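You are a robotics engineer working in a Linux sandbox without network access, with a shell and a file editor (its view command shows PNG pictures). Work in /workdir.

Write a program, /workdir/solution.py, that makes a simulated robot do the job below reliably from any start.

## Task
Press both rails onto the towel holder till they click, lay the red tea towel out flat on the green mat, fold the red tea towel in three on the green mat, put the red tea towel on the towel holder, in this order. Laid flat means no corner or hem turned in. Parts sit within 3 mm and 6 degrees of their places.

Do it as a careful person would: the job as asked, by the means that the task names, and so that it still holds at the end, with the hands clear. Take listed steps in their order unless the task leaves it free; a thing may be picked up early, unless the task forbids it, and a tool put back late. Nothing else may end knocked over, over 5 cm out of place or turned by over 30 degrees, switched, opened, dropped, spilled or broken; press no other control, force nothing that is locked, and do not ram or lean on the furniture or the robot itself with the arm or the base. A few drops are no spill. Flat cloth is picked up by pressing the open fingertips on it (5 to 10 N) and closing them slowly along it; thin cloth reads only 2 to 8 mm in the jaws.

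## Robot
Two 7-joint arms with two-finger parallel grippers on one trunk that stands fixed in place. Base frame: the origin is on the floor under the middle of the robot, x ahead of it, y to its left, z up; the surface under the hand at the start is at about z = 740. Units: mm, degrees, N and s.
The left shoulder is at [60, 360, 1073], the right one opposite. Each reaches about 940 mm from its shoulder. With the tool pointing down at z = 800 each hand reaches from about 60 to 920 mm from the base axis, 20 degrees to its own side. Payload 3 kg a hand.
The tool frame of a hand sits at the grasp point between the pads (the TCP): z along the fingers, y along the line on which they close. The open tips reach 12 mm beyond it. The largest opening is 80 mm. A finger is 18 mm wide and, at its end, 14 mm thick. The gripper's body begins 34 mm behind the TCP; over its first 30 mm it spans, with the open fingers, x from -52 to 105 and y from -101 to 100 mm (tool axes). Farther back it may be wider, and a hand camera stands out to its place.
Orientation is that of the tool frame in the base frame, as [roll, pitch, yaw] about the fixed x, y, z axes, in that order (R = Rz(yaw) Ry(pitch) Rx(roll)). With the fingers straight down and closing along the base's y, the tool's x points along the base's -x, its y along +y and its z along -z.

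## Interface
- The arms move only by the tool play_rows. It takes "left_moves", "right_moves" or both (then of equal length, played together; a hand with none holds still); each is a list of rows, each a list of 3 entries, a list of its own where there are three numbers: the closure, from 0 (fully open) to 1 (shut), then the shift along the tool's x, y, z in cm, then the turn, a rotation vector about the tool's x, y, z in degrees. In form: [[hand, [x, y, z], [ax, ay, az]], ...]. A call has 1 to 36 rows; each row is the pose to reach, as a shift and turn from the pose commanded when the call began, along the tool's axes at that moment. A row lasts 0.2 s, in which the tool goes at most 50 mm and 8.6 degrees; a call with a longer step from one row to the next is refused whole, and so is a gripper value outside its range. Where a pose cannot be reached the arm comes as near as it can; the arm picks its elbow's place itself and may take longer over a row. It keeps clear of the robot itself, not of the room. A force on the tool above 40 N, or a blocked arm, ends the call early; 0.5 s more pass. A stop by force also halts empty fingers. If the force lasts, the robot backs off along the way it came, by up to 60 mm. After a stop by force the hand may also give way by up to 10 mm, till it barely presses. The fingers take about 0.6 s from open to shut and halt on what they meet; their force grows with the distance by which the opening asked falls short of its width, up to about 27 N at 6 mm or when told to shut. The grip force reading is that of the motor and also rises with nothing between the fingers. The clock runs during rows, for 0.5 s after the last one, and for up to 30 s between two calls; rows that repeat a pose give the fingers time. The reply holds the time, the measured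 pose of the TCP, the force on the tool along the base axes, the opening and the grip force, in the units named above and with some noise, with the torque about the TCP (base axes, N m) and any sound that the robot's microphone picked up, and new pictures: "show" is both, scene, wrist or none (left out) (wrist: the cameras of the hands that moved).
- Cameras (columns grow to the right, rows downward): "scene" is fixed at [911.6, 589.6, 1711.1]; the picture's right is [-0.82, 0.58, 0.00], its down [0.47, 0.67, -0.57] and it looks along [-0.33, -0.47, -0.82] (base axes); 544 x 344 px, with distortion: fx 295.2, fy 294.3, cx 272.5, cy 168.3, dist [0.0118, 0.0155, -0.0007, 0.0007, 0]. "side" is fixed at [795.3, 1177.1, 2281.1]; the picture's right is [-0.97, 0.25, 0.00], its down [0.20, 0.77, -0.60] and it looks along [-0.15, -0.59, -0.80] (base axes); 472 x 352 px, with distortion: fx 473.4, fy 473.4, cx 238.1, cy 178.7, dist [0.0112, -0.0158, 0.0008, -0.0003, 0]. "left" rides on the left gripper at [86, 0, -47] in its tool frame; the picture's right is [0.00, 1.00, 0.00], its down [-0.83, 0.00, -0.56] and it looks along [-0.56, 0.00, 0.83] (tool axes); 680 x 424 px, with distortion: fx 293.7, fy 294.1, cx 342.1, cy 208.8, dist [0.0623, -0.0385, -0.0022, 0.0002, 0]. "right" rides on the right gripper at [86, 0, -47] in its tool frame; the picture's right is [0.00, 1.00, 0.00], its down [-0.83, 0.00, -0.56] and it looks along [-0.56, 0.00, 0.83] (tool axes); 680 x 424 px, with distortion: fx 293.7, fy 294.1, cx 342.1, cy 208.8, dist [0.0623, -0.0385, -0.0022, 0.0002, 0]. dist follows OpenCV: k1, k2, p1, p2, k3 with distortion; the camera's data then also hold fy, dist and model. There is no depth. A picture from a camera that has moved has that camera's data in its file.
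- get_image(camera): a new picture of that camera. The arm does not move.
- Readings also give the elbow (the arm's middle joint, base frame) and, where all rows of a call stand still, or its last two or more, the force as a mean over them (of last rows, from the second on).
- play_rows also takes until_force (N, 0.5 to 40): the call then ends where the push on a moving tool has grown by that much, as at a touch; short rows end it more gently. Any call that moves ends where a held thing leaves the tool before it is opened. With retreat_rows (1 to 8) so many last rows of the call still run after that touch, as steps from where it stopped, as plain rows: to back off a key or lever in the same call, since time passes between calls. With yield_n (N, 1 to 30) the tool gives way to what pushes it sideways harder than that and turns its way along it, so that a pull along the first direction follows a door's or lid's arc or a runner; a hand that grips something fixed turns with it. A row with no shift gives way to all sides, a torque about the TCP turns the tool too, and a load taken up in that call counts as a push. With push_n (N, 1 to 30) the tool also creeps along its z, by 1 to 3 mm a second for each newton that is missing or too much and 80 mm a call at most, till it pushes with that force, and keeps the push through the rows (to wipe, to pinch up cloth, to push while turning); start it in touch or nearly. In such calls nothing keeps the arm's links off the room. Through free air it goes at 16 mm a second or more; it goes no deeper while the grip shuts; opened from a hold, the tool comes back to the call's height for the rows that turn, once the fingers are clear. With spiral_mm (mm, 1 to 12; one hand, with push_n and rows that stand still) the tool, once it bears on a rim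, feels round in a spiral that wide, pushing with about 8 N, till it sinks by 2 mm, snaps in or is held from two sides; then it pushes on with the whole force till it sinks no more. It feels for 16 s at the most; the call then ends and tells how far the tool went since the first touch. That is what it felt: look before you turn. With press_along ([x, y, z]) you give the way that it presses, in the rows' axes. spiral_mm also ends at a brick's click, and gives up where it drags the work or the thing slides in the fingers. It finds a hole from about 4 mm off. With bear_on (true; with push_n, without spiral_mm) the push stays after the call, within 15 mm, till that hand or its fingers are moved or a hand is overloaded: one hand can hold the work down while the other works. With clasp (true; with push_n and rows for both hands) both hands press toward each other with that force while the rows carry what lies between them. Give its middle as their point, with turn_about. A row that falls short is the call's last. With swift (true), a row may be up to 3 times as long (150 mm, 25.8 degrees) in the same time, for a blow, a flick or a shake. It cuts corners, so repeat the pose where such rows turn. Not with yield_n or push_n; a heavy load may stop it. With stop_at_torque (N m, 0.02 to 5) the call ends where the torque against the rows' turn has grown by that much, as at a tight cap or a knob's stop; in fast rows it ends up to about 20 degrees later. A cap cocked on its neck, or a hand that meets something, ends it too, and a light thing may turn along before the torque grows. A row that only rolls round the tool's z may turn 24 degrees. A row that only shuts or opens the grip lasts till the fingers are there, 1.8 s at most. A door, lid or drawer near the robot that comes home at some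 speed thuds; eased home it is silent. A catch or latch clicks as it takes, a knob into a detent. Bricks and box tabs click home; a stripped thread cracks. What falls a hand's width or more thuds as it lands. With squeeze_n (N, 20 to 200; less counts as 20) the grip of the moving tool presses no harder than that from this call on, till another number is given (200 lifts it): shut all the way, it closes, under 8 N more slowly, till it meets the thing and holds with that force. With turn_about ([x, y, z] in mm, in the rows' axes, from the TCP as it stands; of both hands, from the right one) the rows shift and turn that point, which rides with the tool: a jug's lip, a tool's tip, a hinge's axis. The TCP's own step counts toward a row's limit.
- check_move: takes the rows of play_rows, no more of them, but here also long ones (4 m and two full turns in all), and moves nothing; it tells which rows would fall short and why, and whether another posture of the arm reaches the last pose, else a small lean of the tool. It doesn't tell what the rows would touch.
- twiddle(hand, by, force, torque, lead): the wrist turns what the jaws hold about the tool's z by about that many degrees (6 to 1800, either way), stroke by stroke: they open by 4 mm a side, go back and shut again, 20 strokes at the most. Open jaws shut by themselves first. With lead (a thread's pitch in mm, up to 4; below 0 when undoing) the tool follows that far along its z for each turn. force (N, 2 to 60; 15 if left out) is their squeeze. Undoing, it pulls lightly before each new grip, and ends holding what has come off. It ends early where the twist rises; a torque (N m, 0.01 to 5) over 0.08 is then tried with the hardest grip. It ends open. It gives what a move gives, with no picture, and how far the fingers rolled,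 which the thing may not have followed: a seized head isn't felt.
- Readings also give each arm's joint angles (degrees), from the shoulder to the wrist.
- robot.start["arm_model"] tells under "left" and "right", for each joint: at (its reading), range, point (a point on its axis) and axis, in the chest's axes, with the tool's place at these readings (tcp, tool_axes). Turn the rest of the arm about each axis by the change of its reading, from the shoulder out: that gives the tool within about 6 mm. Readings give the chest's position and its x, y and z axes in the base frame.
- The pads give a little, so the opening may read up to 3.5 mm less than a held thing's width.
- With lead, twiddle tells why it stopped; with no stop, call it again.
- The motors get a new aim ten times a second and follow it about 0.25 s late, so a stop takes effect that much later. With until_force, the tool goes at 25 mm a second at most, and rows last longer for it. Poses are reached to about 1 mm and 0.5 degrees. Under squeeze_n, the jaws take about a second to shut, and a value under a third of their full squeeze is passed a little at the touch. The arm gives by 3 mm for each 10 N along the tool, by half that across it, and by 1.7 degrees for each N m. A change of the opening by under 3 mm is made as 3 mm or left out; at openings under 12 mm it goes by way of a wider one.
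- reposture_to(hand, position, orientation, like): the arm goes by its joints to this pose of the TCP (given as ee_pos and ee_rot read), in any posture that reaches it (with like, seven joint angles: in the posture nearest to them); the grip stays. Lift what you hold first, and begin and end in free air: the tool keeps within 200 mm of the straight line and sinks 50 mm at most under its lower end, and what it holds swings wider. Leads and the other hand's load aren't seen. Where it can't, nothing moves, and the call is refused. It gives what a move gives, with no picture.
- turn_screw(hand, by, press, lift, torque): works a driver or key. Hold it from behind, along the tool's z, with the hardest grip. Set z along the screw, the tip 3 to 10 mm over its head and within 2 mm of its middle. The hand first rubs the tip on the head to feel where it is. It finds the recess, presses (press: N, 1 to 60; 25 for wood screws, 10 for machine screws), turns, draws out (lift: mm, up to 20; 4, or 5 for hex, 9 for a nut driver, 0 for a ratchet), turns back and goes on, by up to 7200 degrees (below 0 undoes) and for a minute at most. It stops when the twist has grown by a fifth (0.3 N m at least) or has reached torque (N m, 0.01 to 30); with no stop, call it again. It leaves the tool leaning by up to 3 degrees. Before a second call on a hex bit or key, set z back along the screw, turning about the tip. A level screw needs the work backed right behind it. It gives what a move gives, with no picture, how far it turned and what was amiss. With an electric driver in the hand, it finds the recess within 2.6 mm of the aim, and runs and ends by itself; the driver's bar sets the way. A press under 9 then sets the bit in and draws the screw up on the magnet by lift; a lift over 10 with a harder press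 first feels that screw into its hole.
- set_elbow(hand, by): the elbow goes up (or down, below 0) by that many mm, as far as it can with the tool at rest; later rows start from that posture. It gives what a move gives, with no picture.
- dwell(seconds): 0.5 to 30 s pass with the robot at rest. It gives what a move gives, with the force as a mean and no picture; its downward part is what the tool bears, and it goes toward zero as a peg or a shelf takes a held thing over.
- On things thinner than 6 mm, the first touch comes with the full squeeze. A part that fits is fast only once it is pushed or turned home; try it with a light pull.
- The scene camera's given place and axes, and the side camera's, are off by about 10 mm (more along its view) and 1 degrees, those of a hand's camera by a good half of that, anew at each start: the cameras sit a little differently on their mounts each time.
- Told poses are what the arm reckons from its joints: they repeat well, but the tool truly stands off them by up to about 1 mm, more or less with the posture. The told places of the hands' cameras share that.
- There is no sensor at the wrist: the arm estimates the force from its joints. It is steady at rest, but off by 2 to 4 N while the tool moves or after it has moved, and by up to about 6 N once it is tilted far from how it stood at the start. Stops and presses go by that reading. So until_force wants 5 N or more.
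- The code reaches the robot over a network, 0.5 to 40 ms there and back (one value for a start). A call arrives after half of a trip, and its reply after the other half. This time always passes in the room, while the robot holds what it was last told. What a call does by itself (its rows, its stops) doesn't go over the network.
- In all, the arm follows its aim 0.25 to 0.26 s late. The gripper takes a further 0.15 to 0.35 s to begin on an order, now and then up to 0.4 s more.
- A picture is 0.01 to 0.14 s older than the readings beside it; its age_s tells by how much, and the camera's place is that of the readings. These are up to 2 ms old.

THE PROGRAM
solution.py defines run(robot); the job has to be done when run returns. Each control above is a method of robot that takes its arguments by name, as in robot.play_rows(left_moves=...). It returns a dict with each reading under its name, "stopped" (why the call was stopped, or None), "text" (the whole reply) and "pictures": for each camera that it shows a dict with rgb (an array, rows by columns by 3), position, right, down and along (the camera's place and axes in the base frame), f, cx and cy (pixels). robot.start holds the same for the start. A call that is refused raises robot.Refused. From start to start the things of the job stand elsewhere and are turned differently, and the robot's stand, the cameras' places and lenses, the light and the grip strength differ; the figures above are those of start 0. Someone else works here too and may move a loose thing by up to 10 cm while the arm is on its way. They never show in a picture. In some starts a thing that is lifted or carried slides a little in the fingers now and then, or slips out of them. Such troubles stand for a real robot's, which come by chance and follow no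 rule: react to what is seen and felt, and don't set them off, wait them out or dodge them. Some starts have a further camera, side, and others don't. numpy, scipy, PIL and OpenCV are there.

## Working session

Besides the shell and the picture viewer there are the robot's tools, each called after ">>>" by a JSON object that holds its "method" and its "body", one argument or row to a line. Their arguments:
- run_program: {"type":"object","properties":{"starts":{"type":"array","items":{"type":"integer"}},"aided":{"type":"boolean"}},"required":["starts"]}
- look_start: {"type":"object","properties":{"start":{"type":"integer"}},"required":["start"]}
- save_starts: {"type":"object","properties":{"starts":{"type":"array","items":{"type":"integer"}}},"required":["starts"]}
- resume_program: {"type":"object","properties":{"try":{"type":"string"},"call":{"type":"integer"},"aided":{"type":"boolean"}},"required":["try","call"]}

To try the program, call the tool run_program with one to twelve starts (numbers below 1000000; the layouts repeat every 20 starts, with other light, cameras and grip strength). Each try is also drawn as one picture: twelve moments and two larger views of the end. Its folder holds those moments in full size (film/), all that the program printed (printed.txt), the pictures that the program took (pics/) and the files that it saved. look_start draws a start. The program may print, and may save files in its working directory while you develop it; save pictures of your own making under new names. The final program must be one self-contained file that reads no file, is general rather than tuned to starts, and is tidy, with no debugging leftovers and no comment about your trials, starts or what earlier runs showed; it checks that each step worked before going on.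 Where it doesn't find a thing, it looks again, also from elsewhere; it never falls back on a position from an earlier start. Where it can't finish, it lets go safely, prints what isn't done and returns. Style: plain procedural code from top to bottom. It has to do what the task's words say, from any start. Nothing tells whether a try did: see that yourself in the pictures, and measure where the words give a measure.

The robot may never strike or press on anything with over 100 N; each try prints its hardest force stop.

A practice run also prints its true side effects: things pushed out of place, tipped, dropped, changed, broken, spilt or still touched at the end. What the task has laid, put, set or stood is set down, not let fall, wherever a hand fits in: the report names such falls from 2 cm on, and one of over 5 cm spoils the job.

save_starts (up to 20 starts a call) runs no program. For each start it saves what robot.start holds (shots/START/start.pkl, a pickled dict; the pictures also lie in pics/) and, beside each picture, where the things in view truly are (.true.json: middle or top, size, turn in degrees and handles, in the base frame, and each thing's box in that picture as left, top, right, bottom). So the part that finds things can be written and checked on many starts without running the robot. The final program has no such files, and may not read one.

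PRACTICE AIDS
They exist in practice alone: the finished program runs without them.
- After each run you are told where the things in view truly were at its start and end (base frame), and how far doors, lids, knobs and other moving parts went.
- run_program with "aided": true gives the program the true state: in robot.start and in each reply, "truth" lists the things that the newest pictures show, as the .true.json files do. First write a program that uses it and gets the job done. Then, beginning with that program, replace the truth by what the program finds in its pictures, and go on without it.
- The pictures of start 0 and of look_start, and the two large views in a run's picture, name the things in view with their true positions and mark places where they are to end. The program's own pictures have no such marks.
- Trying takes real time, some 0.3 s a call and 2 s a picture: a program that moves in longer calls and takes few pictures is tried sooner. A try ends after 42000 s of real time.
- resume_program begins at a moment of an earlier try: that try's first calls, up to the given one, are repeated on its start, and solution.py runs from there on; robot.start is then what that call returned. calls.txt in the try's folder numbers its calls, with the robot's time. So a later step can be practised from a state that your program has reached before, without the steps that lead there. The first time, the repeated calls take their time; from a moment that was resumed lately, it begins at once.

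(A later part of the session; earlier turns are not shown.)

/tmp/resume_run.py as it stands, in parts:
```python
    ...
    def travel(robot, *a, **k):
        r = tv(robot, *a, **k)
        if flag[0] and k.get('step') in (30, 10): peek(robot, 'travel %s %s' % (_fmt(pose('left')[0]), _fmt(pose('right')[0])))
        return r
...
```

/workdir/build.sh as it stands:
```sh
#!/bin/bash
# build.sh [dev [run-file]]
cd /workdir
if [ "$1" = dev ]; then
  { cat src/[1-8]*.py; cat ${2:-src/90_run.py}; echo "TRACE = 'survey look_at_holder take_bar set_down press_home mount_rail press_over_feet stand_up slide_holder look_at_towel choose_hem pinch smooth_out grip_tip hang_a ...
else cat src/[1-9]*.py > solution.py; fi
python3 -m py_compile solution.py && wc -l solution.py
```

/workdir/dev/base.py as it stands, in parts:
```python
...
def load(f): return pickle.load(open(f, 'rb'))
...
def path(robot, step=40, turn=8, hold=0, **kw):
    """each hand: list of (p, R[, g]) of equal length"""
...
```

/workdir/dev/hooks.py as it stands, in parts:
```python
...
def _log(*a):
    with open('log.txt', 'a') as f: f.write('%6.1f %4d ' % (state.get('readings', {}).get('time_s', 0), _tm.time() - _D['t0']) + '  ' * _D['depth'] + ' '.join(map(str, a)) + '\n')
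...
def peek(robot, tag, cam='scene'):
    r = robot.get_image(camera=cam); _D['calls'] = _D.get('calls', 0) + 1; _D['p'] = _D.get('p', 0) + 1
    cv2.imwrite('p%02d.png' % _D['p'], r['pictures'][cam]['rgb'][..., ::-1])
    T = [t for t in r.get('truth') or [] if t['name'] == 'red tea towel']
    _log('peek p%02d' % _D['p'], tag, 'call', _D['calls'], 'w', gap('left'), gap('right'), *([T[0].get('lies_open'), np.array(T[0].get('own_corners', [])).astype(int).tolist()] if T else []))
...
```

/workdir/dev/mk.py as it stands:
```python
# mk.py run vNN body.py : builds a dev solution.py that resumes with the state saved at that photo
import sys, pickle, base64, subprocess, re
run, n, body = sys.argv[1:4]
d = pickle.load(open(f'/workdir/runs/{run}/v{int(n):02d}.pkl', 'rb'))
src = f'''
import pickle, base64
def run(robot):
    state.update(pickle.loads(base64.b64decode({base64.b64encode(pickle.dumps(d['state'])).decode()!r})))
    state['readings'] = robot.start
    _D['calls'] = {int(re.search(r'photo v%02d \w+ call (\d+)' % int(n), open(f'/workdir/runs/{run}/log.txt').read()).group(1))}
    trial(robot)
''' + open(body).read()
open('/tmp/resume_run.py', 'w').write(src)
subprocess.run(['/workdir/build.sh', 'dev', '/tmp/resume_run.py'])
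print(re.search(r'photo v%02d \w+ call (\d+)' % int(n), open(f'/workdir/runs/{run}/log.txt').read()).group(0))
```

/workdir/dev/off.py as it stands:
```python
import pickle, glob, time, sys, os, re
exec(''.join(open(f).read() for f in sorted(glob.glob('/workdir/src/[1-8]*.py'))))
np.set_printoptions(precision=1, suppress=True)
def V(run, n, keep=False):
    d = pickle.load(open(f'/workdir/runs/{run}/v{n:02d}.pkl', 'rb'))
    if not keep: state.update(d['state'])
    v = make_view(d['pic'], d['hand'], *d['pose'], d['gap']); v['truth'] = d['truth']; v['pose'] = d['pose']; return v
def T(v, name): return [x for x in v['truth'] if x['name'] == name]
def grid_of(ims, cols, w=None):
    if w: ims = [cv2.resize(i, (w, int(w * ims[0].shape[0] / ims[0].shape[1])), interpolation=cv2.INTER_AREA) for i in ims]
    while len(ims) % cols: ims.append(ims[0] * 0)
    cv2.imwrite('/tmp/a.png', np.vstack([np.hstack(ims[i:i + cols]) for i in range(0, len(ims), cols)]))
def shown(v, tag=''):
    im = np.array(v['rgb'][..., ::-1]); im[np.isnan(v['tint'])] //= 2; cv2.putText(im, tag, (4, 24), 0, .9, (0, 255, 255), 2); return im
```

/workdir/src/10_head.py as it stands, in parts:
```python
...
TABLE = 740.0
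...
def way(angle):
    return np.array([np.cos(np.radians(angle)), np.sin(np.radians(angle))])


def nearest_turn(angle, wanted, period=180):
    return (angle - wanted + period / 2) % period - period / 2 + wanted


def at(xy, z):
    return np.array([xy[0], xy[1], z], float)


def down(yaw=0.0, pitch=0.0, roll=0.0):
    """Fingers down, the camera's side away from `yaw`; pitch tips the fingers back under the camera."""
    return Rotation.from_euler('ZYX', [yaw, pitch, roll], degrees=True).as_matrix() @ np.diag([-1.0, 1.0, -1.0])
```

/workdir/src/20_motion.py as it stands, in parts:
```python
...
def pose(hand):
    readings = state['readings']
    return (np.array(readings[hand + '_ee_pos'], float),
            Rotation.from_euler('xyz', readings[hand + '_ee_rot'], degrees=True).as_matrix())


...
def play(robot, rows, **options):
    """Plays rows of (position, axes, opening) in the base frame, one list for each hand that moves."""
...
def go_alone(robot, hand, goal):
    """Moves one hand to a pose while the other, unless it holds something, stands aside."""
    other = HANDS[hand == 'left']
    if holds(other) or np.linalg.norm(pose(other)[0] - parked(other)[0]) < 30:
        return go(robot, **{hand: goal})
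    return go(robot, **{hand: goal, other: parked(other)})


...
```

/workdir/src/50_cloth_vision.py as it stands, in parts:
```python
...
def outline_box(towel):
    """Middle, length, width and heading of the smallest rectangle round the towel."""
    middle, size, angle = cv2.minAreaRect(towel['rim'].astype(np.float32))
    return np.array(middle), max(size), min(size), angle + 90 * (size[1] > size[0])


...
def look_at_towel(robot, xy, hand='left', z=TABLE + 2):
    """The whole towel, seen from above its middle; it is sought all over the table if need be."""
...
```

View /tmp/a.png

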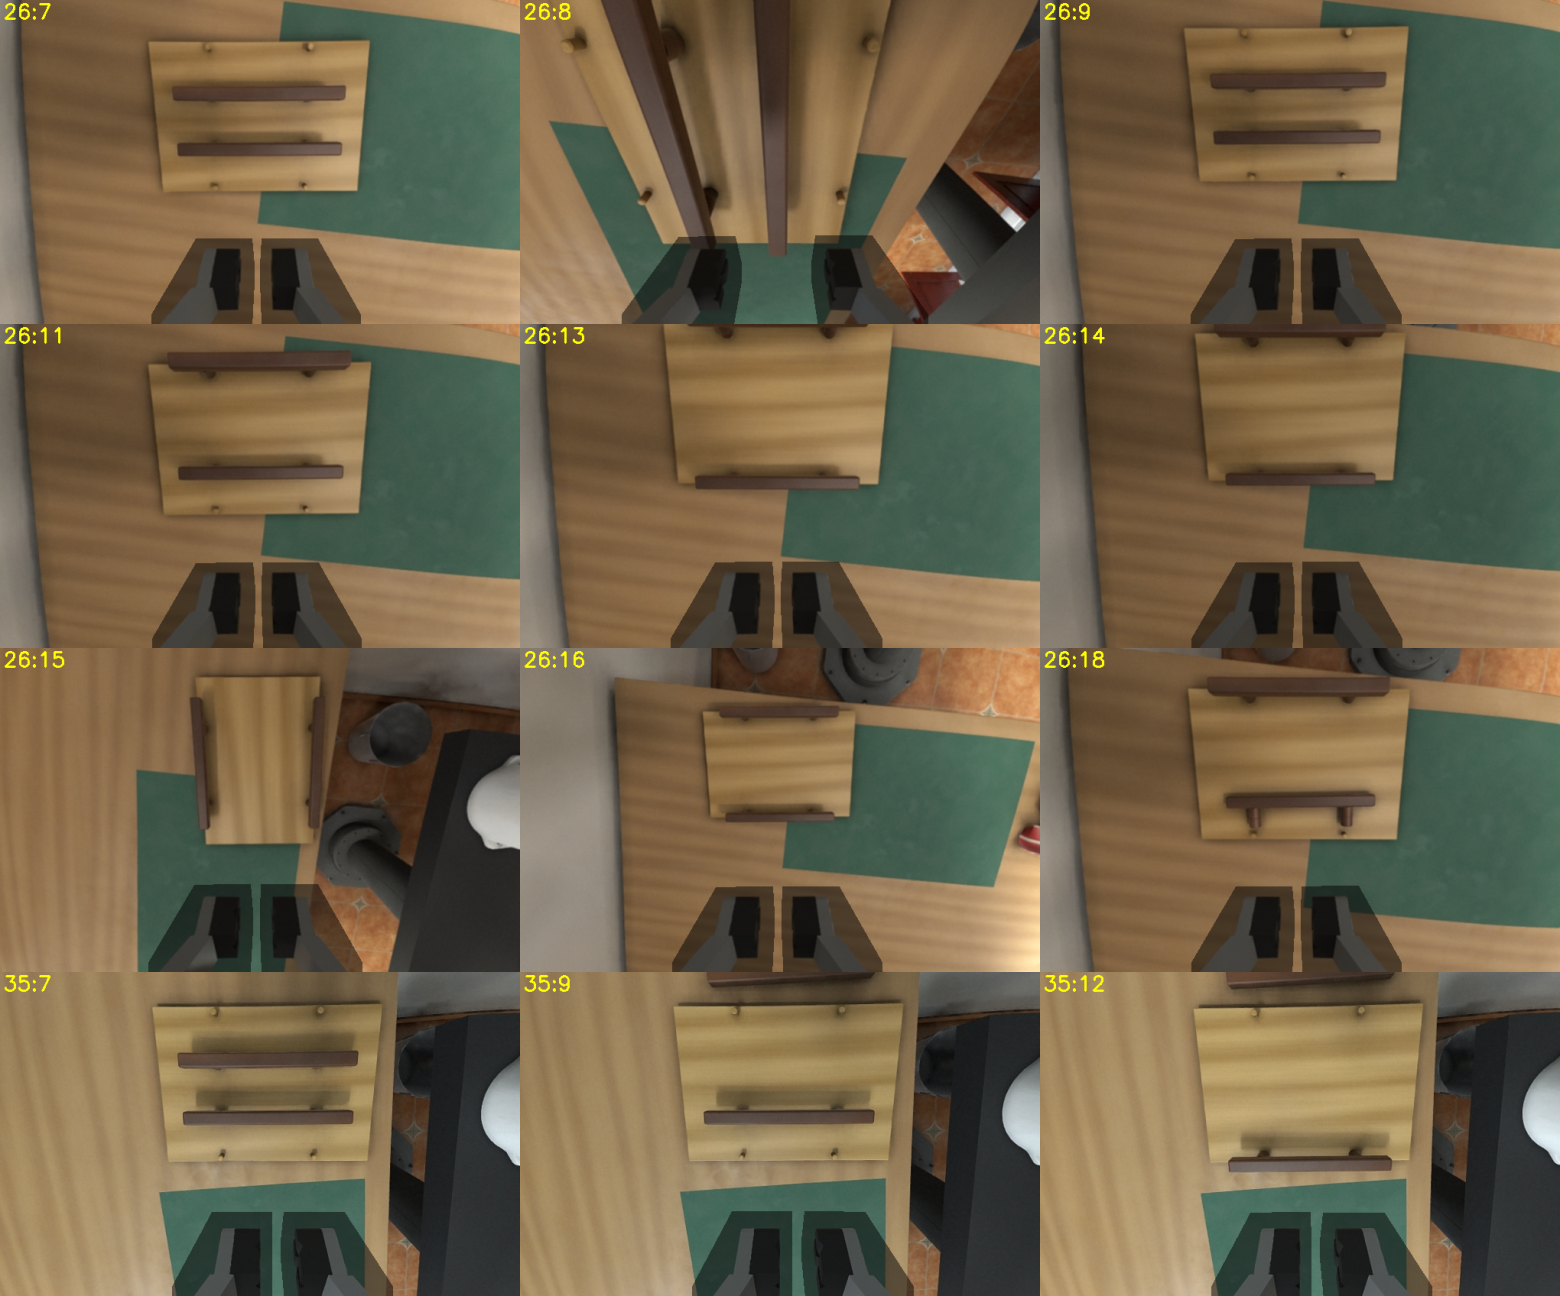

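```bash
cd /workdir; python3 - <<'EOF'
import pickle,glob
d=pickle.load(open(sorted(glob.glob('shots/*/start.pkl'))[0],'rb'))
for h in ('left','right'):
    m=d['arm_model'][h]
    print(h, type(m), m if not isinstance(m,dict) else '')
    if isinstance(m,dict):
        for k,v in m.items(): print('  ',k,v)
EOF
awk '$1>=516 && $1<550' runs/020_start27/log.txt | cut -c1-330 | grep -E "pinch|!|hang"; echo; awk '$1>=452 && $1<480' runs/020_start33/log.txt | cut -c1-300| grep -E "pinch|!|hang"; echo; awk '$1>=755' runs/020_start33/log.txt | cut -c1-300| grep -E "pinch|!|hang" | head; echo;  awk '$1>=611' runs/020_start30/log.txt | cut -c1-330| grep -E "pinch|!|hang" | head
```

```text
left <class 'dict'> 
   at [4.77, -25.11, 6.63, 140.79, 3.12, 64.14, 9.39]
   range [[-164.0, 164.0], [-99.0, 99.0], [-164.0, 164.0], [6.0, 174.0], [-164.0, 164.0], [-33.0, 179.0], [-209.0, 119.0]]
   point [[60.0, 360.0, 0.0], [60.0, 360.0, 0.0], [-73.6, 371.2, 286.1], [-0.5, 355.5, 320.9], [375.2, 288.6, 228.0], [375.2, 288.6, 228.0], [462.2, 274.2, 121.1]]
   axis [[0.0, 0.0, -1.0], [0.0832, 0.9965, 0.0], [0.4228, -0.0353, -0.9055], [0.1868, 0.9812, 0.049], [-0.8882, 0.1474, 0.4352], [0.1637, 0.9865, -0.0001], [-0.001, 0.0002, 1.0]]
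   slides [False, False, False, False, False, False, False]
   tcp [462.3, 274.2, 21.1]
   tool_axes [[-1.0, 0.0005, -0.001], [0.0005, 1.0, -0.0002], [0.001, -0.0002, -1.0]]
right <class 'dict'> 
   at [9.92, -0.53, 4.29, 123.11, 0.05, 57.41, 14.14]
   range [[-164.0, 164.0], [-99.0, 99.0], [-164.0, 164.0], [6.0, 174.0], [-164.0, 164.0], [-33.0, 179.0], [-209.0, 119.0]]
   point [[60.0, -360.0, 0.0], [60.0, -360.0, 0.0], [57.1, -360.5, 316.0], [137.1, -340.3, 316.8], [493.9, -250.1, 179.5], [493.9, -250.1, 179.5], [579.2, -228.5, 72.6]]
   axis [[0.0, 0.0, 1.0], [-0.1722, 0.9851, 0.0], [-0.0092, -0.0016, 1.0], [-0.2453, 0.9694, -0.0007], [0.817, 0.2064, -0.5384], [-0.2449, 0.9696, 0.0], [0.0003, 0.0001, -1.0]]
   slides [False, False, False, False, False, False, False]
   tcp [579.3, -228.5, -27.4]
   tool_axes [[-1.0, -0.0007, -0.0003], [-0.0007, 1.0, 0.0001], [0.0003, 0.0001, -1.0]]
 516.7 4132     > pinch ({left:([454.3, -112.4] -83.0) right:([791.8, -71.9] 100.3)} {left:[27.8, 3.4] right:[-27.5, -5.0]})
 530.0 4216       ! call 213 {'push_n': 8} l [482.3, -108.9, 754.7] F[-1.0, -0.1, 7.5] w2.3 r [764.1, -79.0, 755.5] F[-2.2, 2.9, 8.0] w3.2 miss 2  []
 530.9 4225     < pinch True w 2.3 3.2
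 530.9 4225     > hang_and_lay ({left:-180.0 right:0.00} 180 270 [440.1, 61.6] -1.00)
 530.9 4225       > hang ({left:-180.0 right:0.00} [780.1, 61.6] 1060.0 180)
 536.6 4279         ! call 216 {'until_force': 5} l [780.1, 213.0, 1061.3] F[-0.1, -3.6, -2.7] w2.3 r [779.5, -90.8, 1061.0] F[-2.1, 3.8, -2.3] w3.1 miss 29 stopped in row 4 (right hand): the force on the tool changed by as much as was asked; the  []
 536.6 4279       < hang 148.9 w 2.3 3.1
 540.2 4312     < hang_and_lay True w 2.3 3.1
 542.7 4334       ! call 218 {'push_n': 5} l [440.5, 243.0, 753.4] F[-0.8, -6.1, 5.6] w61.7 r [440.9, -120.8, 753.7] F[0.4, 3.6, 3.8] w62.3 miss 3  []
 549.7 4359     ! call 220 {} l [570.2, 127.8, 1062.6] F[2.0, -0.9, -1.0] w14.2 r [409.8, -304.1, 1003.5] F[0.9, 3.5, 1.2] w14.4 miss 99 stopped in row 20 (right hand): the arm was blocked; the commanded pose is now the measure []
 549.7 4360     > pinch ({left:([671.8, 238.6] 23.9) right:([680.8, -19.4] 4.7)} {left:[11.3, -25.6] right:[-2.3, 27.9]})

 452.4 3502     ! elbow right [399.0, -370.0, 1060.5] [7.9, -159.1, 1325.0] [-24.1, -290.0, 1381.1]
 452.4 3503     > pinch ({left:([634.6, 155.2] -1.77) right:([640.6, -113.3] 3.0)} {left:[-0.9, -28.0] right:[-1.4, 28.0]})
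 456.5 3516       ! elbow right [640.9, -113.0, 851.1] [332.0, -414.9, 1244.9] [319.1, -379.9, 1270.1]
 464.3 3610       ! call 210 {'push_n': 8} l [634.6, 126.0, 754.9] F[-0.8, 0.9, 7.7] w3.1 r [640.0, -85.0, 753.7] F[-0.7, -1.1, 8.8] w4.6 miss 1  []
 465.7 3629     < pinch True w 3.1 2.5
 465.7 3629     > hang_and_lay ({left:0.00 right:0.00} 180 270 [637.0, 0.2] 1.00)
 465.7 3629       > hang ({left:0.00 right:0.00} [297.0, 0.2] 1060.0 180)
 468.3 3663         ! call 212 {} l [536.1, 119.7, 902.0] F[-2.2, 0.7, -2.6] w3.1 r [539.3, -89.3, 900.1] F[-0.5, 0.9, -0.4] w2.5 miss 291 stopped in row 11 (right hand): the arm was blocked; the commanded pose is now the measure []
 468.3 3663       < hang None w 3.1 2.5
 468.3 3663     < hang_and_lay False w 3.1 2.5
 468.8 3670   ! call 213 {} l [537.0, 119.1, 901.0] F[-0.3, 1.7, -2.8] w3.1 miss 133 stopped in row 1 (right hand): the arm was blocked; the commanded pose is now the measured []
 476.7 3727     ! call 217 {} l [544.2, 162.1, 997.4] F[-0.5, 0.5, -3.4] w14.5 r [512.8, -174.6, 887.5] F[-0.4, 0.7, -0.3] w13.9 miss 284 stopped in row 6 (right hand): the arm was blocked; the commanded pose is now the measured []
 478.5 3733     ! elbow right [512.8, -174.4, 887.2] [264.0, -551.9, 1240.0] [202.0, -377.2, 1366.9]
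 478.5 3734       > pinch ({left:([460.6, 153.7] -11.8)})

 755.0 6125     > pinch ({left:([486.1, 2.2] -9.3) right:([669.1, -93.8] 152.6)} {left:[4.5, 27.6] right:[12.9, 24.9]})
 768.3 6204       ! call 337 {'push_n': 8} l [491.5, 27.8, 754.6] F[-3.2, 2.0, 13.1] w2.9 r [683.1, -68.5, 756.1] F[-2.7, 0.9, 8.8] w7.6 miss 3  []
 769.2 6212       ! call 338 {} l [490.4, 29.3, 760.6] F[1.9, -0.3, -2.9] w2.9 r [682.6, -69.1, 763.8] F[-2.0, 1.9, -0.7] w5.2 miss 6  []
 769.2 6212     < pinch True w 2.9 5.2
 769.2 6212     > hang_and_lay ({left:-90.0 right:90.0} 140 385 [380.0, 28.1] -1.00)
 769.2 6212       > hang ({left:-90.0 right:90.0} [835.0, 28.1] 1175.0 140)
 774.6 6259         ! call 340 {'until_force': 5} l [834.7, 140.5, 1176.6] F[-1.4, 0.8, -3.4] w2.5 r [836.1, -84.8, 1175.2] F[-0.1, 0.0, -2.6] w5.0 miss 28 stopped in row 3 (left hand): the force on the tool changed by as much as was asked; the c []
 774.6 6259       < hang 109.7 w 2.5 5.0
 779.0 6301     < hang_and_lay True w 2.7 5.1
 781.5 6326       ! call 342 {'push_n': 5} l [343.8, 135.6, 754.6] F[3.3, 0.9, 5.2] w62.7 r [340.8, -77.2, 754.3] F[1.7, -0.9, 5.3] w62.4 miss 5  []

 611.7 5031     ! elbow right [399.4, -369.1, 1060.4] [-12.0, -527.0, 1345.2] [-26.9, -431.0, 1380.1]
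 611.7 5033     > pinch ({left:([648.1, 104.5] -1.52) right:([615.1, -207.5] -22.3)} {left:[-0.7, -28.0] right:[10.6, 25.9]})
 619.0 5084       ! call 241 {'push_n': 8} l [647.6, 76.6, 755.6] F[-0.3, -0.3, 6.9] w10.7 r [626.4, -181.6, 753.9] F[-0.1, 0.0, 9.2] w3.1 miss 1  []
 620.0 5094     < pinch True w 10.7 2.9
 620.0 5094     > hang_and_lay ({left:0.00 right:0.00} 180 270 [639.6, -52.0] 1.00)
 620.0 5094       > hang ({left:0.00 right:0.00} [299.6, -52.0] 1060.0 180)
 624.9 5141         ! call 244 {'until_force': 5} l [299.1, 83.2, 1060.3] F[2.7, -1.8, 0.5] w10.7 r [301.4, -185.2, 1061.1] F[-0.5, 2.5, 1.1] w2.9 miss 47 stopped in row 3 (left hand): the force on the tool changed by as much as was asked; the c []
 624.9 5141       < hang 131.2 w 10.7 2.9
 628.6 5176     < hang_and_lay True w 10.4 2.6
 635.5 5243       ! call 246 {'push_n': 5} l [640.1, 113.5, 756.1] F[2.0, -1.9, 4.6] w61.9 r [639.8, -215.8, 754.1] F[0.8, 0.7, 1.4] w62.4 miss 3  []
```

```bash
cd /workdir; awk '$1>=513 && $1<690' runs/020_start22/log.txt | grep -v -E "> look_at|> take_bar|< look_at_towel|elbow" | cut -c1-250 | head -70; python3 dev/towels.py 020_start22 0 40 6
```

```text
 513.2 3513     photo v39 left call 255 0.98 [[444, -294, 741], [703, -283, 753], [692, 160, 741], [423, 149, 741]]
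 513.2 3513   > lies_flat ()
 513.2 3513   < lies_flat True w 13.6 13.8
 513.2 3513   > fold_towel ({xy:[560.7, -68.5] opened:0.95 cut_off:False})
 513.2 3513     > pinch ({left:([685.9, 8.5] -178.4) right:([441.4, 1.0] 2.9)})
 528.6 3625       ! call 258 {'push_n': 8} l [688.7, 8.9, 755.3] F[0.1, -2.6, 8.0] w3.2 r [439.7, 0.8, 755.6] F[-2.9, 3.0, 7.8] w3.0 miss 1  []
 530.2 3641     < pinch True w 2.3 2.8
 530.2 3641     > hang ({left:-90.0 right:90.0} [620.0, 25.5] 1060.0 140)
 534.9 3693       ! call 261 {'until_force': 5} l [620.2, 152.5, 1060.1] F[-0.9, -3.0, -0.6] w2.3 r [620.1, -99.4, 1060.8] F[-0.4, 4.1, 0.9] w2.8 miss 15 stopped in row 3 (right hand): the force on the tool changed by as much as was asked; the  []
 534.9 3693     < hang 123.0 w 2.3 2.8
 542.6 3772   < fold_towel True w 30.4 29.9
 547.6 3790     photo v40 left call 266 0.34 [[626, -113, 741], [622, 150, 752], [480, 157, 742], [485, -120, 743]]
 547.6 3790   > lies_folded ()
 547.6 3790   < lies_folded True w 14.5 13.8
 547.6 3790   > stow_towel ({xy:[552.3, 17.9] opened:0.32 cut_off:False} {xy:[543.3, -364.0] z:747.0 yaw:91.2 support:0.72})
 547.6 3790     > slide_holder ([543.3, -364.0] 91.2)
 550.8 3801         photo v41 right call 268 0.34 [[626, -113, 741], [622, 150, 752], [480, 157, 742], [485, -120, 743]]
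 554.9 3817       < take_bar True w 14.5 17.9
 562.6 3854         photo v42 right call 276 0.34 [[626, -113, 741], [622, 150, 752], [480, 157, 742], [485, -120, 743]]
 563.9 3859         photo v43 right call 278 0.34 [[626, -113, 741], [622, 150, 752], [480, 157, 742], [485, -120, 743]]
 563.9 3859       < look_at_holder True w 14.5 13.8
 567.1 3870         photo v44 right call 280 0.34 [[626, -113, 741], [622, 150, 752], [480, 157, 742], [485, -120, 743]]
 571.2 3885       < take_bar True w 14.5 17.9
 578.4 3918         photo v45 right call 288 0.34 [[626, -113, 741], [622, 150, 752], [480, 157, 742], [485, -120, 743]]
 578.4 3918       < look_at_holder True w 14.5 13.8
 578.4 3918     < slide_holder True w 14.5 13.8
 581.6 3928       photo v46 left call 290 0.34 [[626, -113, 741], [622, 150, 752], [480, 157, 742], [485, -120, 743]]
 581.6 3928     > lies_folded ()
 581.6 3928     < lies_folded True w 14.5 13.8
 581.6 3928     > carry_stack ({xy:[552.9, 18.3] opened:0.32 cut_off:False})
 581.6 3928       > pinch ({right:([556.0, -109.2] 91.4)})
 592.9 4012         ! call 293 {'push_n': 8} r [556.8, -108.3, 755.9] F[-2.3, 2.0, 7.9] w7.8 miss 1  []
 593.8 4022       < pinch True w 14.5 7.6
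 606.3 4152       ! call 297 {'push_n': 4} r [556.3, -503.1, 772.1] F[-0.6, 0.9, 0.5] w79.6 miss 3  []
 608.0 4167     < carry_stack True w 14.5 79.6
 611.1 4177       photo v47 right call 300 0.33 [[513, -329, 755], [500, -200, 763], [470, -253, 759], [551, -465, 755]]
 611.1 4177     < look_at_holder True w 14.5 13.8
 612.8 4183       photo v48 right call 302 0.33 [[513, -329, 755], [500, -200, 763], [470, -253, 759], [551, -465, 755]]
 612.8 4183     > lies_folded ()
 612.8 4183     < lies_folded False w 14.5 13.8
 620.3 4205       ! call 303 {} l [184.3, -283.9, 1202.0] F[0.8, -0.1, 0.1] w14.5 r [400.1, -375.4, 1060.2] F[0.1, 1.5, -0.8] w13.8 miss 100  ['left hand out of reach, approached as far as the arm can: row 21 (row 21: the arm would meet the other arm
 621.6 4210       photo v49 left call 305 0.33 [[513, -329, 755], [500, -200, 763], [470, -253, 759], [551, -465, 755]]
 621.6 4210     > lies_folded ()
 621.6 4210     < lies_folded False w 14.5 13.8
 621.6 4210   < stow_towel False w 14.5 13.8
 621.6 4210   > slide_holder ([543.5, -464.5] 95.6)
 626.9 4225       photo v50 right call 308 0.33 [[513, -329, 755], [500, -200, 763], [470, -253, 759], [551, -465, 755]]
 631.0 4239     < take_bar True w 14.5 17.9
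 640.3 4291       photo v51 right call 316 0.33 [[516, -386, 755], [516, -256, 763], [480, -306, 759], [540, -525, 755]]
 641.5 4295       photo v52 right call 318 0.33 [[516, -386, 755], [516, -256, 763], [480, -306, 759], [540, -525, 755]]
 641.5 4295     < look_at_holder True w 14.5 13.8
 646.2 4308       photo v53 right call 321 0.33 [[516, -386, 755], [516, -256, 763], [480, -306, 759], [540, -525, 755]]
 650.1 4323     < take_bar True w 14.5 17.9
 657.0 4360       photo v54 right call 329 0.33 [[517, -399, 755], [516, -269, 762], [481, -319, 759], [541, -538, 755]]
 657.0 4360     < look_at_holder True w 14.5 13.8
 660.2 4370       photo v55 right call 331 0.33 [[517, -399, 755], [516, -269, 762], [481, -319, 759], [541, -538, 755]]
 664.4 4391     < take_bar True w 14.5 17.9
 671.5 4433       photo v56 right call 339 0.34 [[514, -403, 755], [512, -273, 759], [477, -324, 759], [539, -542, 755]]
 671.5 4433     < look_at_holder True w 14.5 14.5
 671.5 4433   < slide_holder True w 14.5 14.5
 676.7 4448     photo v57 left call 342 0.34 [[514, -403, 755], [512, -273, 759], [477, -324, 759], [539, -542, 755]]
 680.7 4462     photo v58 right call 344 0.34 [[514, -403, 755], [512, -273, 759], [477, -324, 759], [539, -542, 755]]
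 680.7 4462   > lies_flat ()
 680.7 4462   < lies_flat False w 14.5 14.5
 680.7 4462   > choose_hem (None 0)
 680.7 4462   < choose_hem None w 14.5 14.5
 680.7 4462   > shake_out ({xy:[540.5, -436.2] opened:0.33 cut_off:False} 0)
 680.7 4462     > grip_tip (right {xy:[540.5, -436.2] opened:0.33 cut_off:False} [-0.2, 1.0])
 680.7 4462       > pinch ({right:([556.9, -356.0] 5.7)})
 688.1 4526         ! call 347 {'push_n': 8} r [558.8, -356.0, 769.6] F[-0.7, 1.5, 8.5] w3.0 miss 1  []
```

View /tmp/a.png

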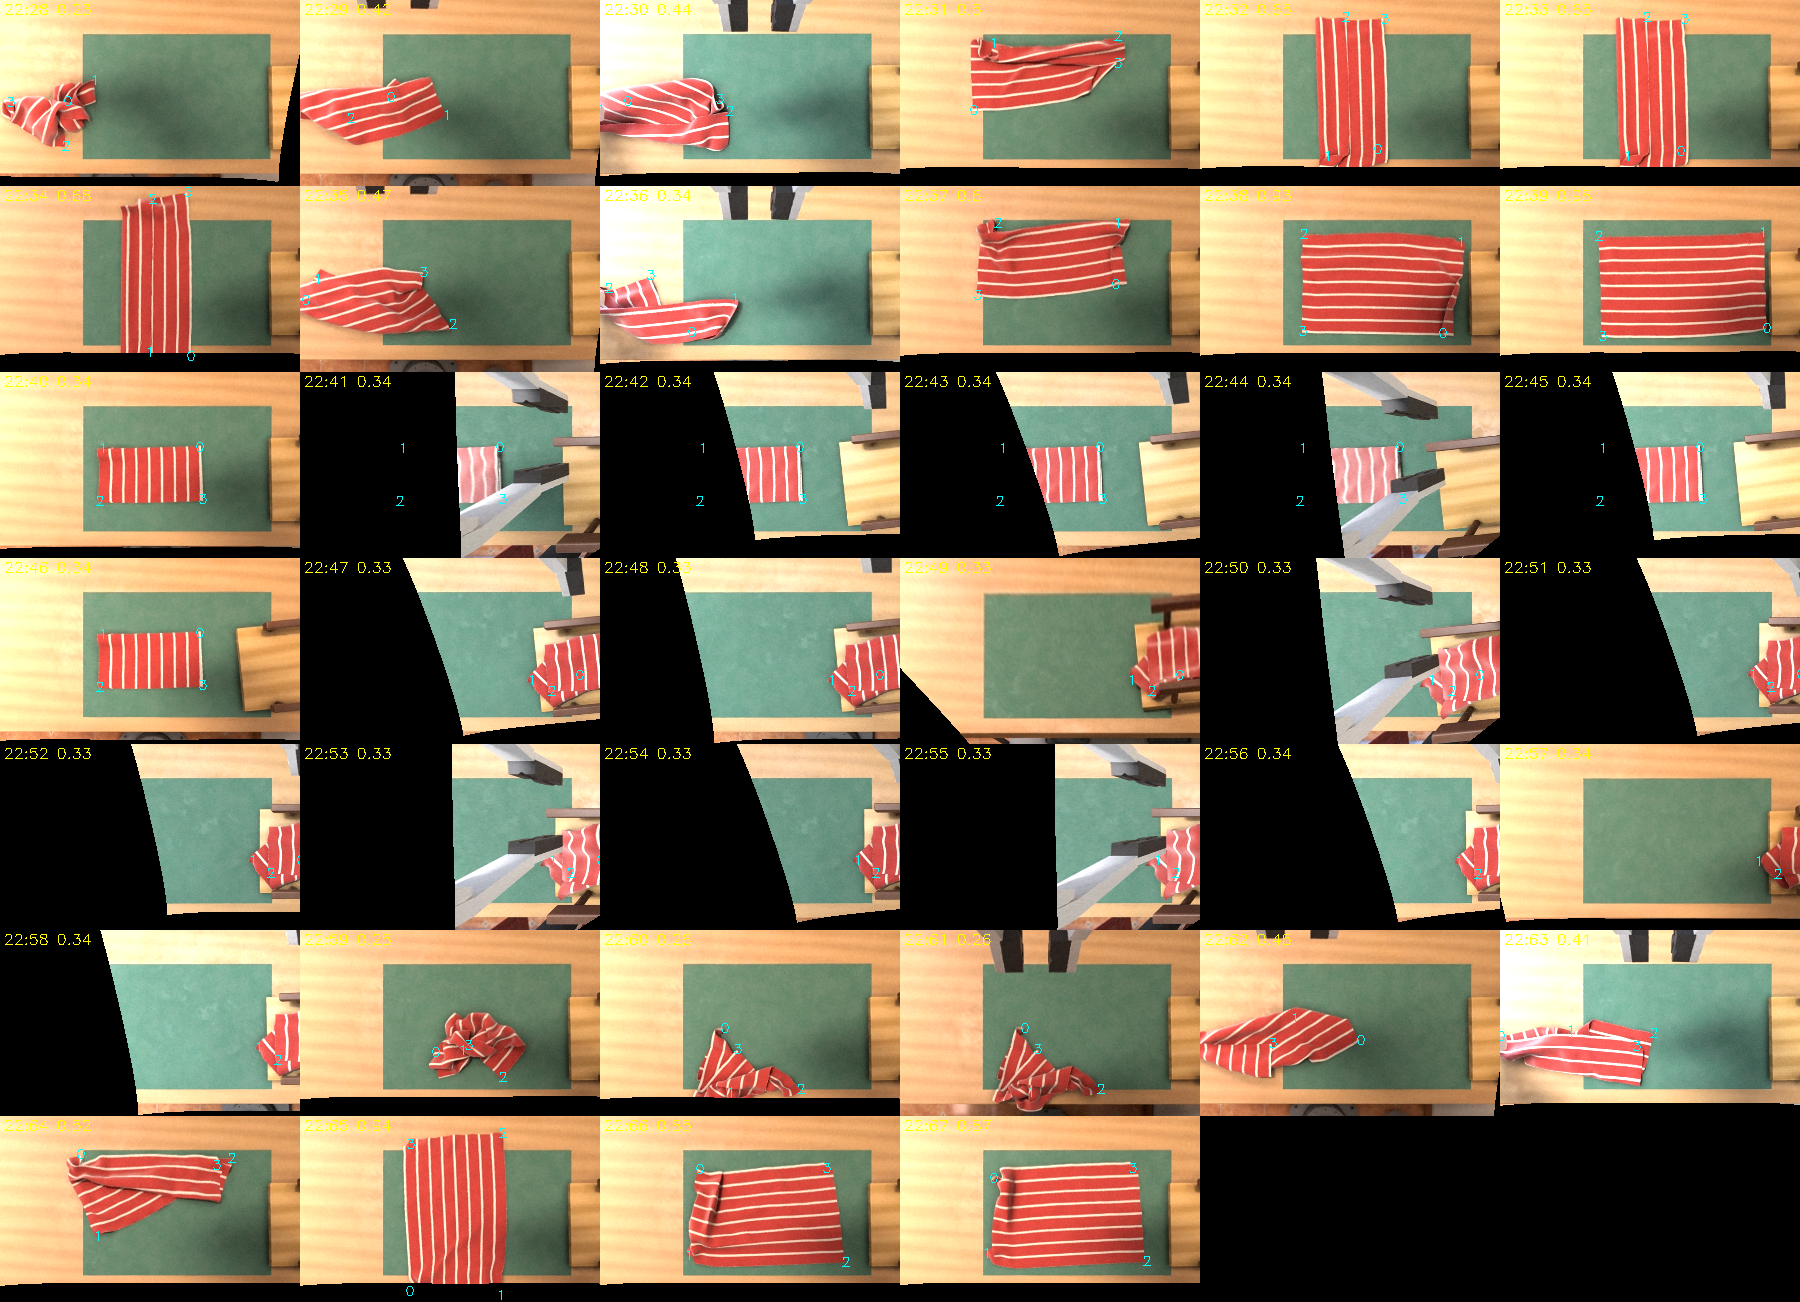

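```bash
cd /workdir; cat > /tmp/t2.py <<'EOF'
exec(open('/workdir/dev/off.py').read())
ims=[shown(V(r,n),r[-2:]+':'+str(n)) for r,n in [('020_start22',45),('020_start22',47),('020_start22',48),('020_start22',50)]]
grid_of(ims,2,760)
print(T(V('020_start22',47),'red tea towel'),T(V('020_start22',46),'red tea towel'))
EOF
python3 /tmp/t2.py; grep -A12 "> carry_stack" runs/018_start14/log.txt | cut -c1-220; ls runs/020_start22/film | head -30
```

```text
[{'name': 'red tea towel', 'centre': [546.0, -364.0, 763.0], 'corners': [[440.0, -259.0, 760.0], [559.0, -514.0, 763.0], [621.0, -501.0, 756.0], [594.0, -244.0, 761.0]], 'top_z': 779.0, 'own_corners': [[513.0, -329.0, 755.0], [500.0, -200.0, 763.0], [470.0, -253.0, 759.0], [551.0, -465.0, 755.0]], 'lies_open': 0.33}] [{'name': 'red tea towel', 'centre': [553.0, 18.0, 743.0], 'corners': [[480.0, 157.0, 742.0], [483.0, -124.0, 741.0], [632.0, -117.0, 743.0], [621.0, 157.0, 756.0]], 'top_z': 758.0, 'own_corners': [[626.0, -113.0, 741.0], [622.0, 150.0, 752.0], [480.0, 157.0, 742.0], [485.0, -120.0, 743.0]], 'lies_open': 0.34}]
 310.3  302 > carry_stack ({xy:[593.7, -19.3] opened:0.32 cut_off:False})
 310.3  302   > pinch ({right:([589.5, -150.8] 88.1)})
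 319.2  378     ! call 143 {'push_n': 8} r [590.5, -150.0, 756.3] F[0.5, -1.0, 8.4] w7.0 miss 1  []
 320.2  394   < pinch True w 13.8 7.0
 327.7  509   peek p03 travel call 146 w 13.8 6.2 0.09 [[889, -451, 1037], [894, -513, 875], [961, -434, 874], [889, -437, 1055]]
 332.5  579   peek p04 travel call 148 w 13.8 6.2 0.29 [[569, -409, 756], [781, -480, 755], [846, -384, 756], [581, -328, 770]]
 339.3  685   ! call 149 {'push_n': 4} r [570.8, -360.5, 773.0] F[0.2, -1.7, 0.7] w78.2 miss 3  []
 341.0  707 < carry_stack True w 13.8 78.2
 341.0  707 > look_at_towel ([694.0, -397.7] right 0 760.0)
 343.4  715   photo v06 right call 152 0.32 [[564, -418, 757], [781, -480, 755], [847, -386, 756], [598, -291, 768]]
 343.4  715 < look_at_towel {xy:[701.9, -391.3] opened:0.29 cut_off:False} w 13.8 14.2
 343.4  715 > lies_folded ()
 343.4  715 < lies_folded True w 13.8 14.2
00_0s.png
01_37s.png
02_80s.png
03_120s.png
04_169s.png
05_240s.png
06_301s.png
07_421s.png
08_582s.png
09_719s.png
10_849s.png
11_953s.png
```

View /tmp/a.png

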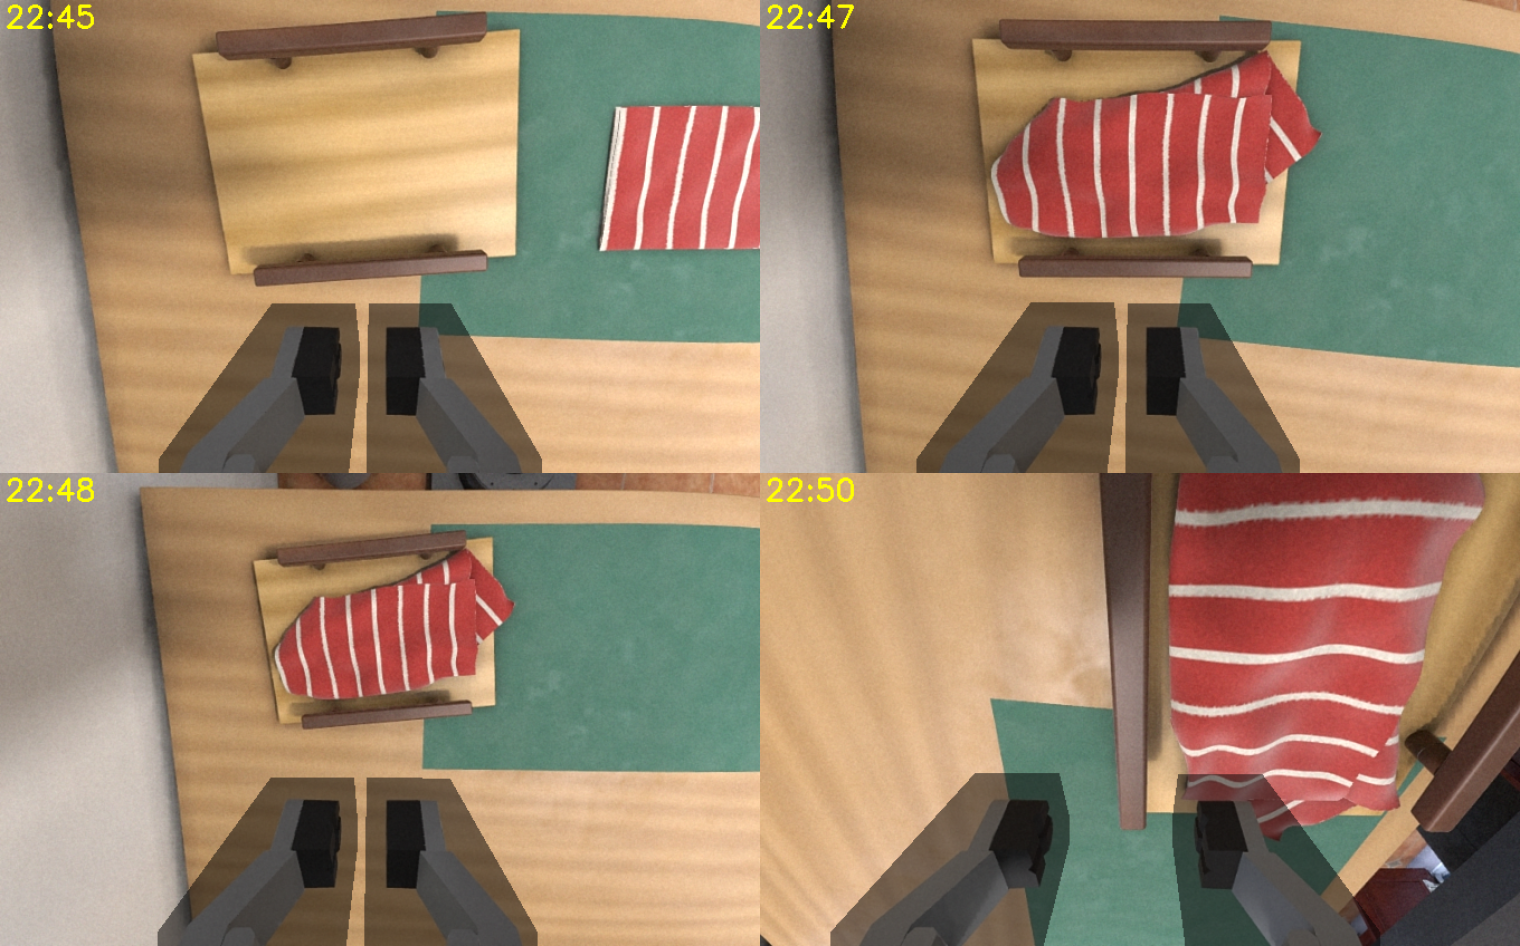

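```bash
cd /workdir; cat > /tmp/body.py <<'EOF'
def xpinch(robot, hand, xy, yaw, opening, push=8, tilt=0, slide=(0, 0), rows=1):
    axes = down(yaw, 0, tilt); touch = at(xy, TABLE + 17 + abs(tilt) * 0.7)
    go_alone(robot, hand, (touch + [0, 0, 45], axes, opening))
    travel(robot, **{hand: [(touch + [0, 0, 8], axes), (touch, axes)]})
    p, _ = pose(hand); s = at(slide, 0)
    if rows == 1: R = [(p, axes, opening)] * 4 + [(p, axes, 0)] * 2
    else: R = [(p, axes, opening)] * 4 + [(p + s * k / rows, axes, opening * (1 - k / rows)) for k in range(1, rows + 1)] + [(p + s, axes, 0)] * 2
    play(robot, {hand: R}, push_n=push)
def trial(robot):
    import os
    k = (int(os.path.basename(os.getcwd())[:3]) - 21) % 4
    towel = look_at_towel(robot, np.array([594., -19]), 'right')
    c, L, W, a = outline_box(towel); a = nearest_turn(a, -90); u = way(a)
    _log('box', c, L, W, a, 'variant', k)
    if k == 0: xpinch(robot, 'right', c + (L / 2 - 50) * u, a + 90, 72)
    if k == 1: xpinch(robot, 'right', c + (L / 2 - 32) * u, a + 90, 78, tilt=2.5, slide=-39 * u, rows=6)
    if k == 2: xpinch(robot, 'right', c + (L / 2 - 14) * u, a + 180, 80, push=18)
    if k == 3: xpinch(robot, 'right', c + (L / 2 - 50) * u, a + 90, 72, push=18)
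    p, axes = pose('right')
    eye = Rotation.from_euler('z', -100, degrees=True).as_matrix() @ down(0, -25)
    travel(robot, step=25, rest=1, right=[(p + [0, 0, 15], axes), (p + at(-40 * u, 120), axes)])
    peek(robot, 'lifted'); peek(robot, 'lifted', 'right')
    travel(robot, step=30, rest=2, right=[(p + at(-120 * u, 280), axes)])
    peek(robot, 'hanging')
EOF
python3 dev/mk.py 018_start14 5 /tmp/body.py
```

```text
1345 solution.py
photo v05 left call 140
```

>>> {"method": "resume_program", "body": {
  "try": "018_start14",
  "call": 140,
  "aided": true
}}

```text
start 14: the program ran to its end; ended at 329 s after 10 calls; force stops 0; side effects: th towel is still touched; picture: runs/021_start14/film.png
truly, at the start (base frame, mm): towel holder middle [693.0, -396.0, 754.0], turned -107.0 degrees; side rail middle [682.0, -431.0, 778.0], turned -107.0 degrees; side rail middle [703.0, -362.0, 778.0], turned -107.0 degrees; red tea towel middle [539.0, 270.0, 762.0], its own corners [[579.0, 259.0, 742.0], [608.0, 164.0, 769.0], [431.0, 311.0, 743.0], [599.0, 388.0, 751.0]], 24% lying open; green mat top [620.0, -105.0, 740.0], turned -90.0 degrees; towel holder top [693.0, -396.0, 754.0], turned -107.0 degrees
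truly, at the end (base frame, mm): towel holder middle [693.0, -398.0, 754.0], turned -107.0 degrees; side rail middle [664.0, -493.0, 778.0], turned -107.0 degrees; side rail middle [722.0, -302.0, 778.0], turned -107.0 degrees; red tea towel middle [594.0, 9.0, 940.0], its own corners [[658.0, -14.0, 981.0], [652.0, 0.0, 807.0], [524.0, 27.0, 822.0], [525.0, 1.0, 1009.0]], 6% lying open; green mat top [620.0, -105.0, 740.0], turned -90.0 degrees; towel holder top [693.0, -398.0, 754.0], turned -107.0 degrees
```

```bash
cd /workdir; cat runs/021_start14/log.txt | cut -c1-250
```

```text
 310.3    0 > look_at_towel ([594.0, -19.0] right)
 313.9   16   photo v01 right call 142 0.35 [[665, -161, 741], [669, 109, 741], [543, 125, 744], [518, -151, 746]]
 313.9   16 < look_at_towel {xy:[594.3, -18.8] opened:0.32 cut_off:False} w 13.8 14.0
 313.9   16 box [594.29858398 -19.92855835] 284.2274169921875 150.29234313964844 -91.46031188964844 variant 0
 324.2  116 ! call 145 {'push_n': 8} r [593.1, -111.3, 755.8] F[-1.1, 0.9, 7.9] w7.0 miss 1  []
 326.2  142 peek p01 lifted call 147 w 13.8 6.8 0.21 [[655, -92, 815], [670, 68, 741], [540, 80, 744], [523, -85, 846]]
 326.2  144 peek p02 lifted call 148 w 13.8 6.8 0.21 [[655, -92, 815], [670, 68, 741], [540, 80, 744], [523, -85, 846]]
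 328.6  171 peek p03 hanging call 150 w 13.8 6.8 0.06 [[658, -14, 981], [652, -2, 807], [524, 26, 822], [525, 1, 1009]]
```

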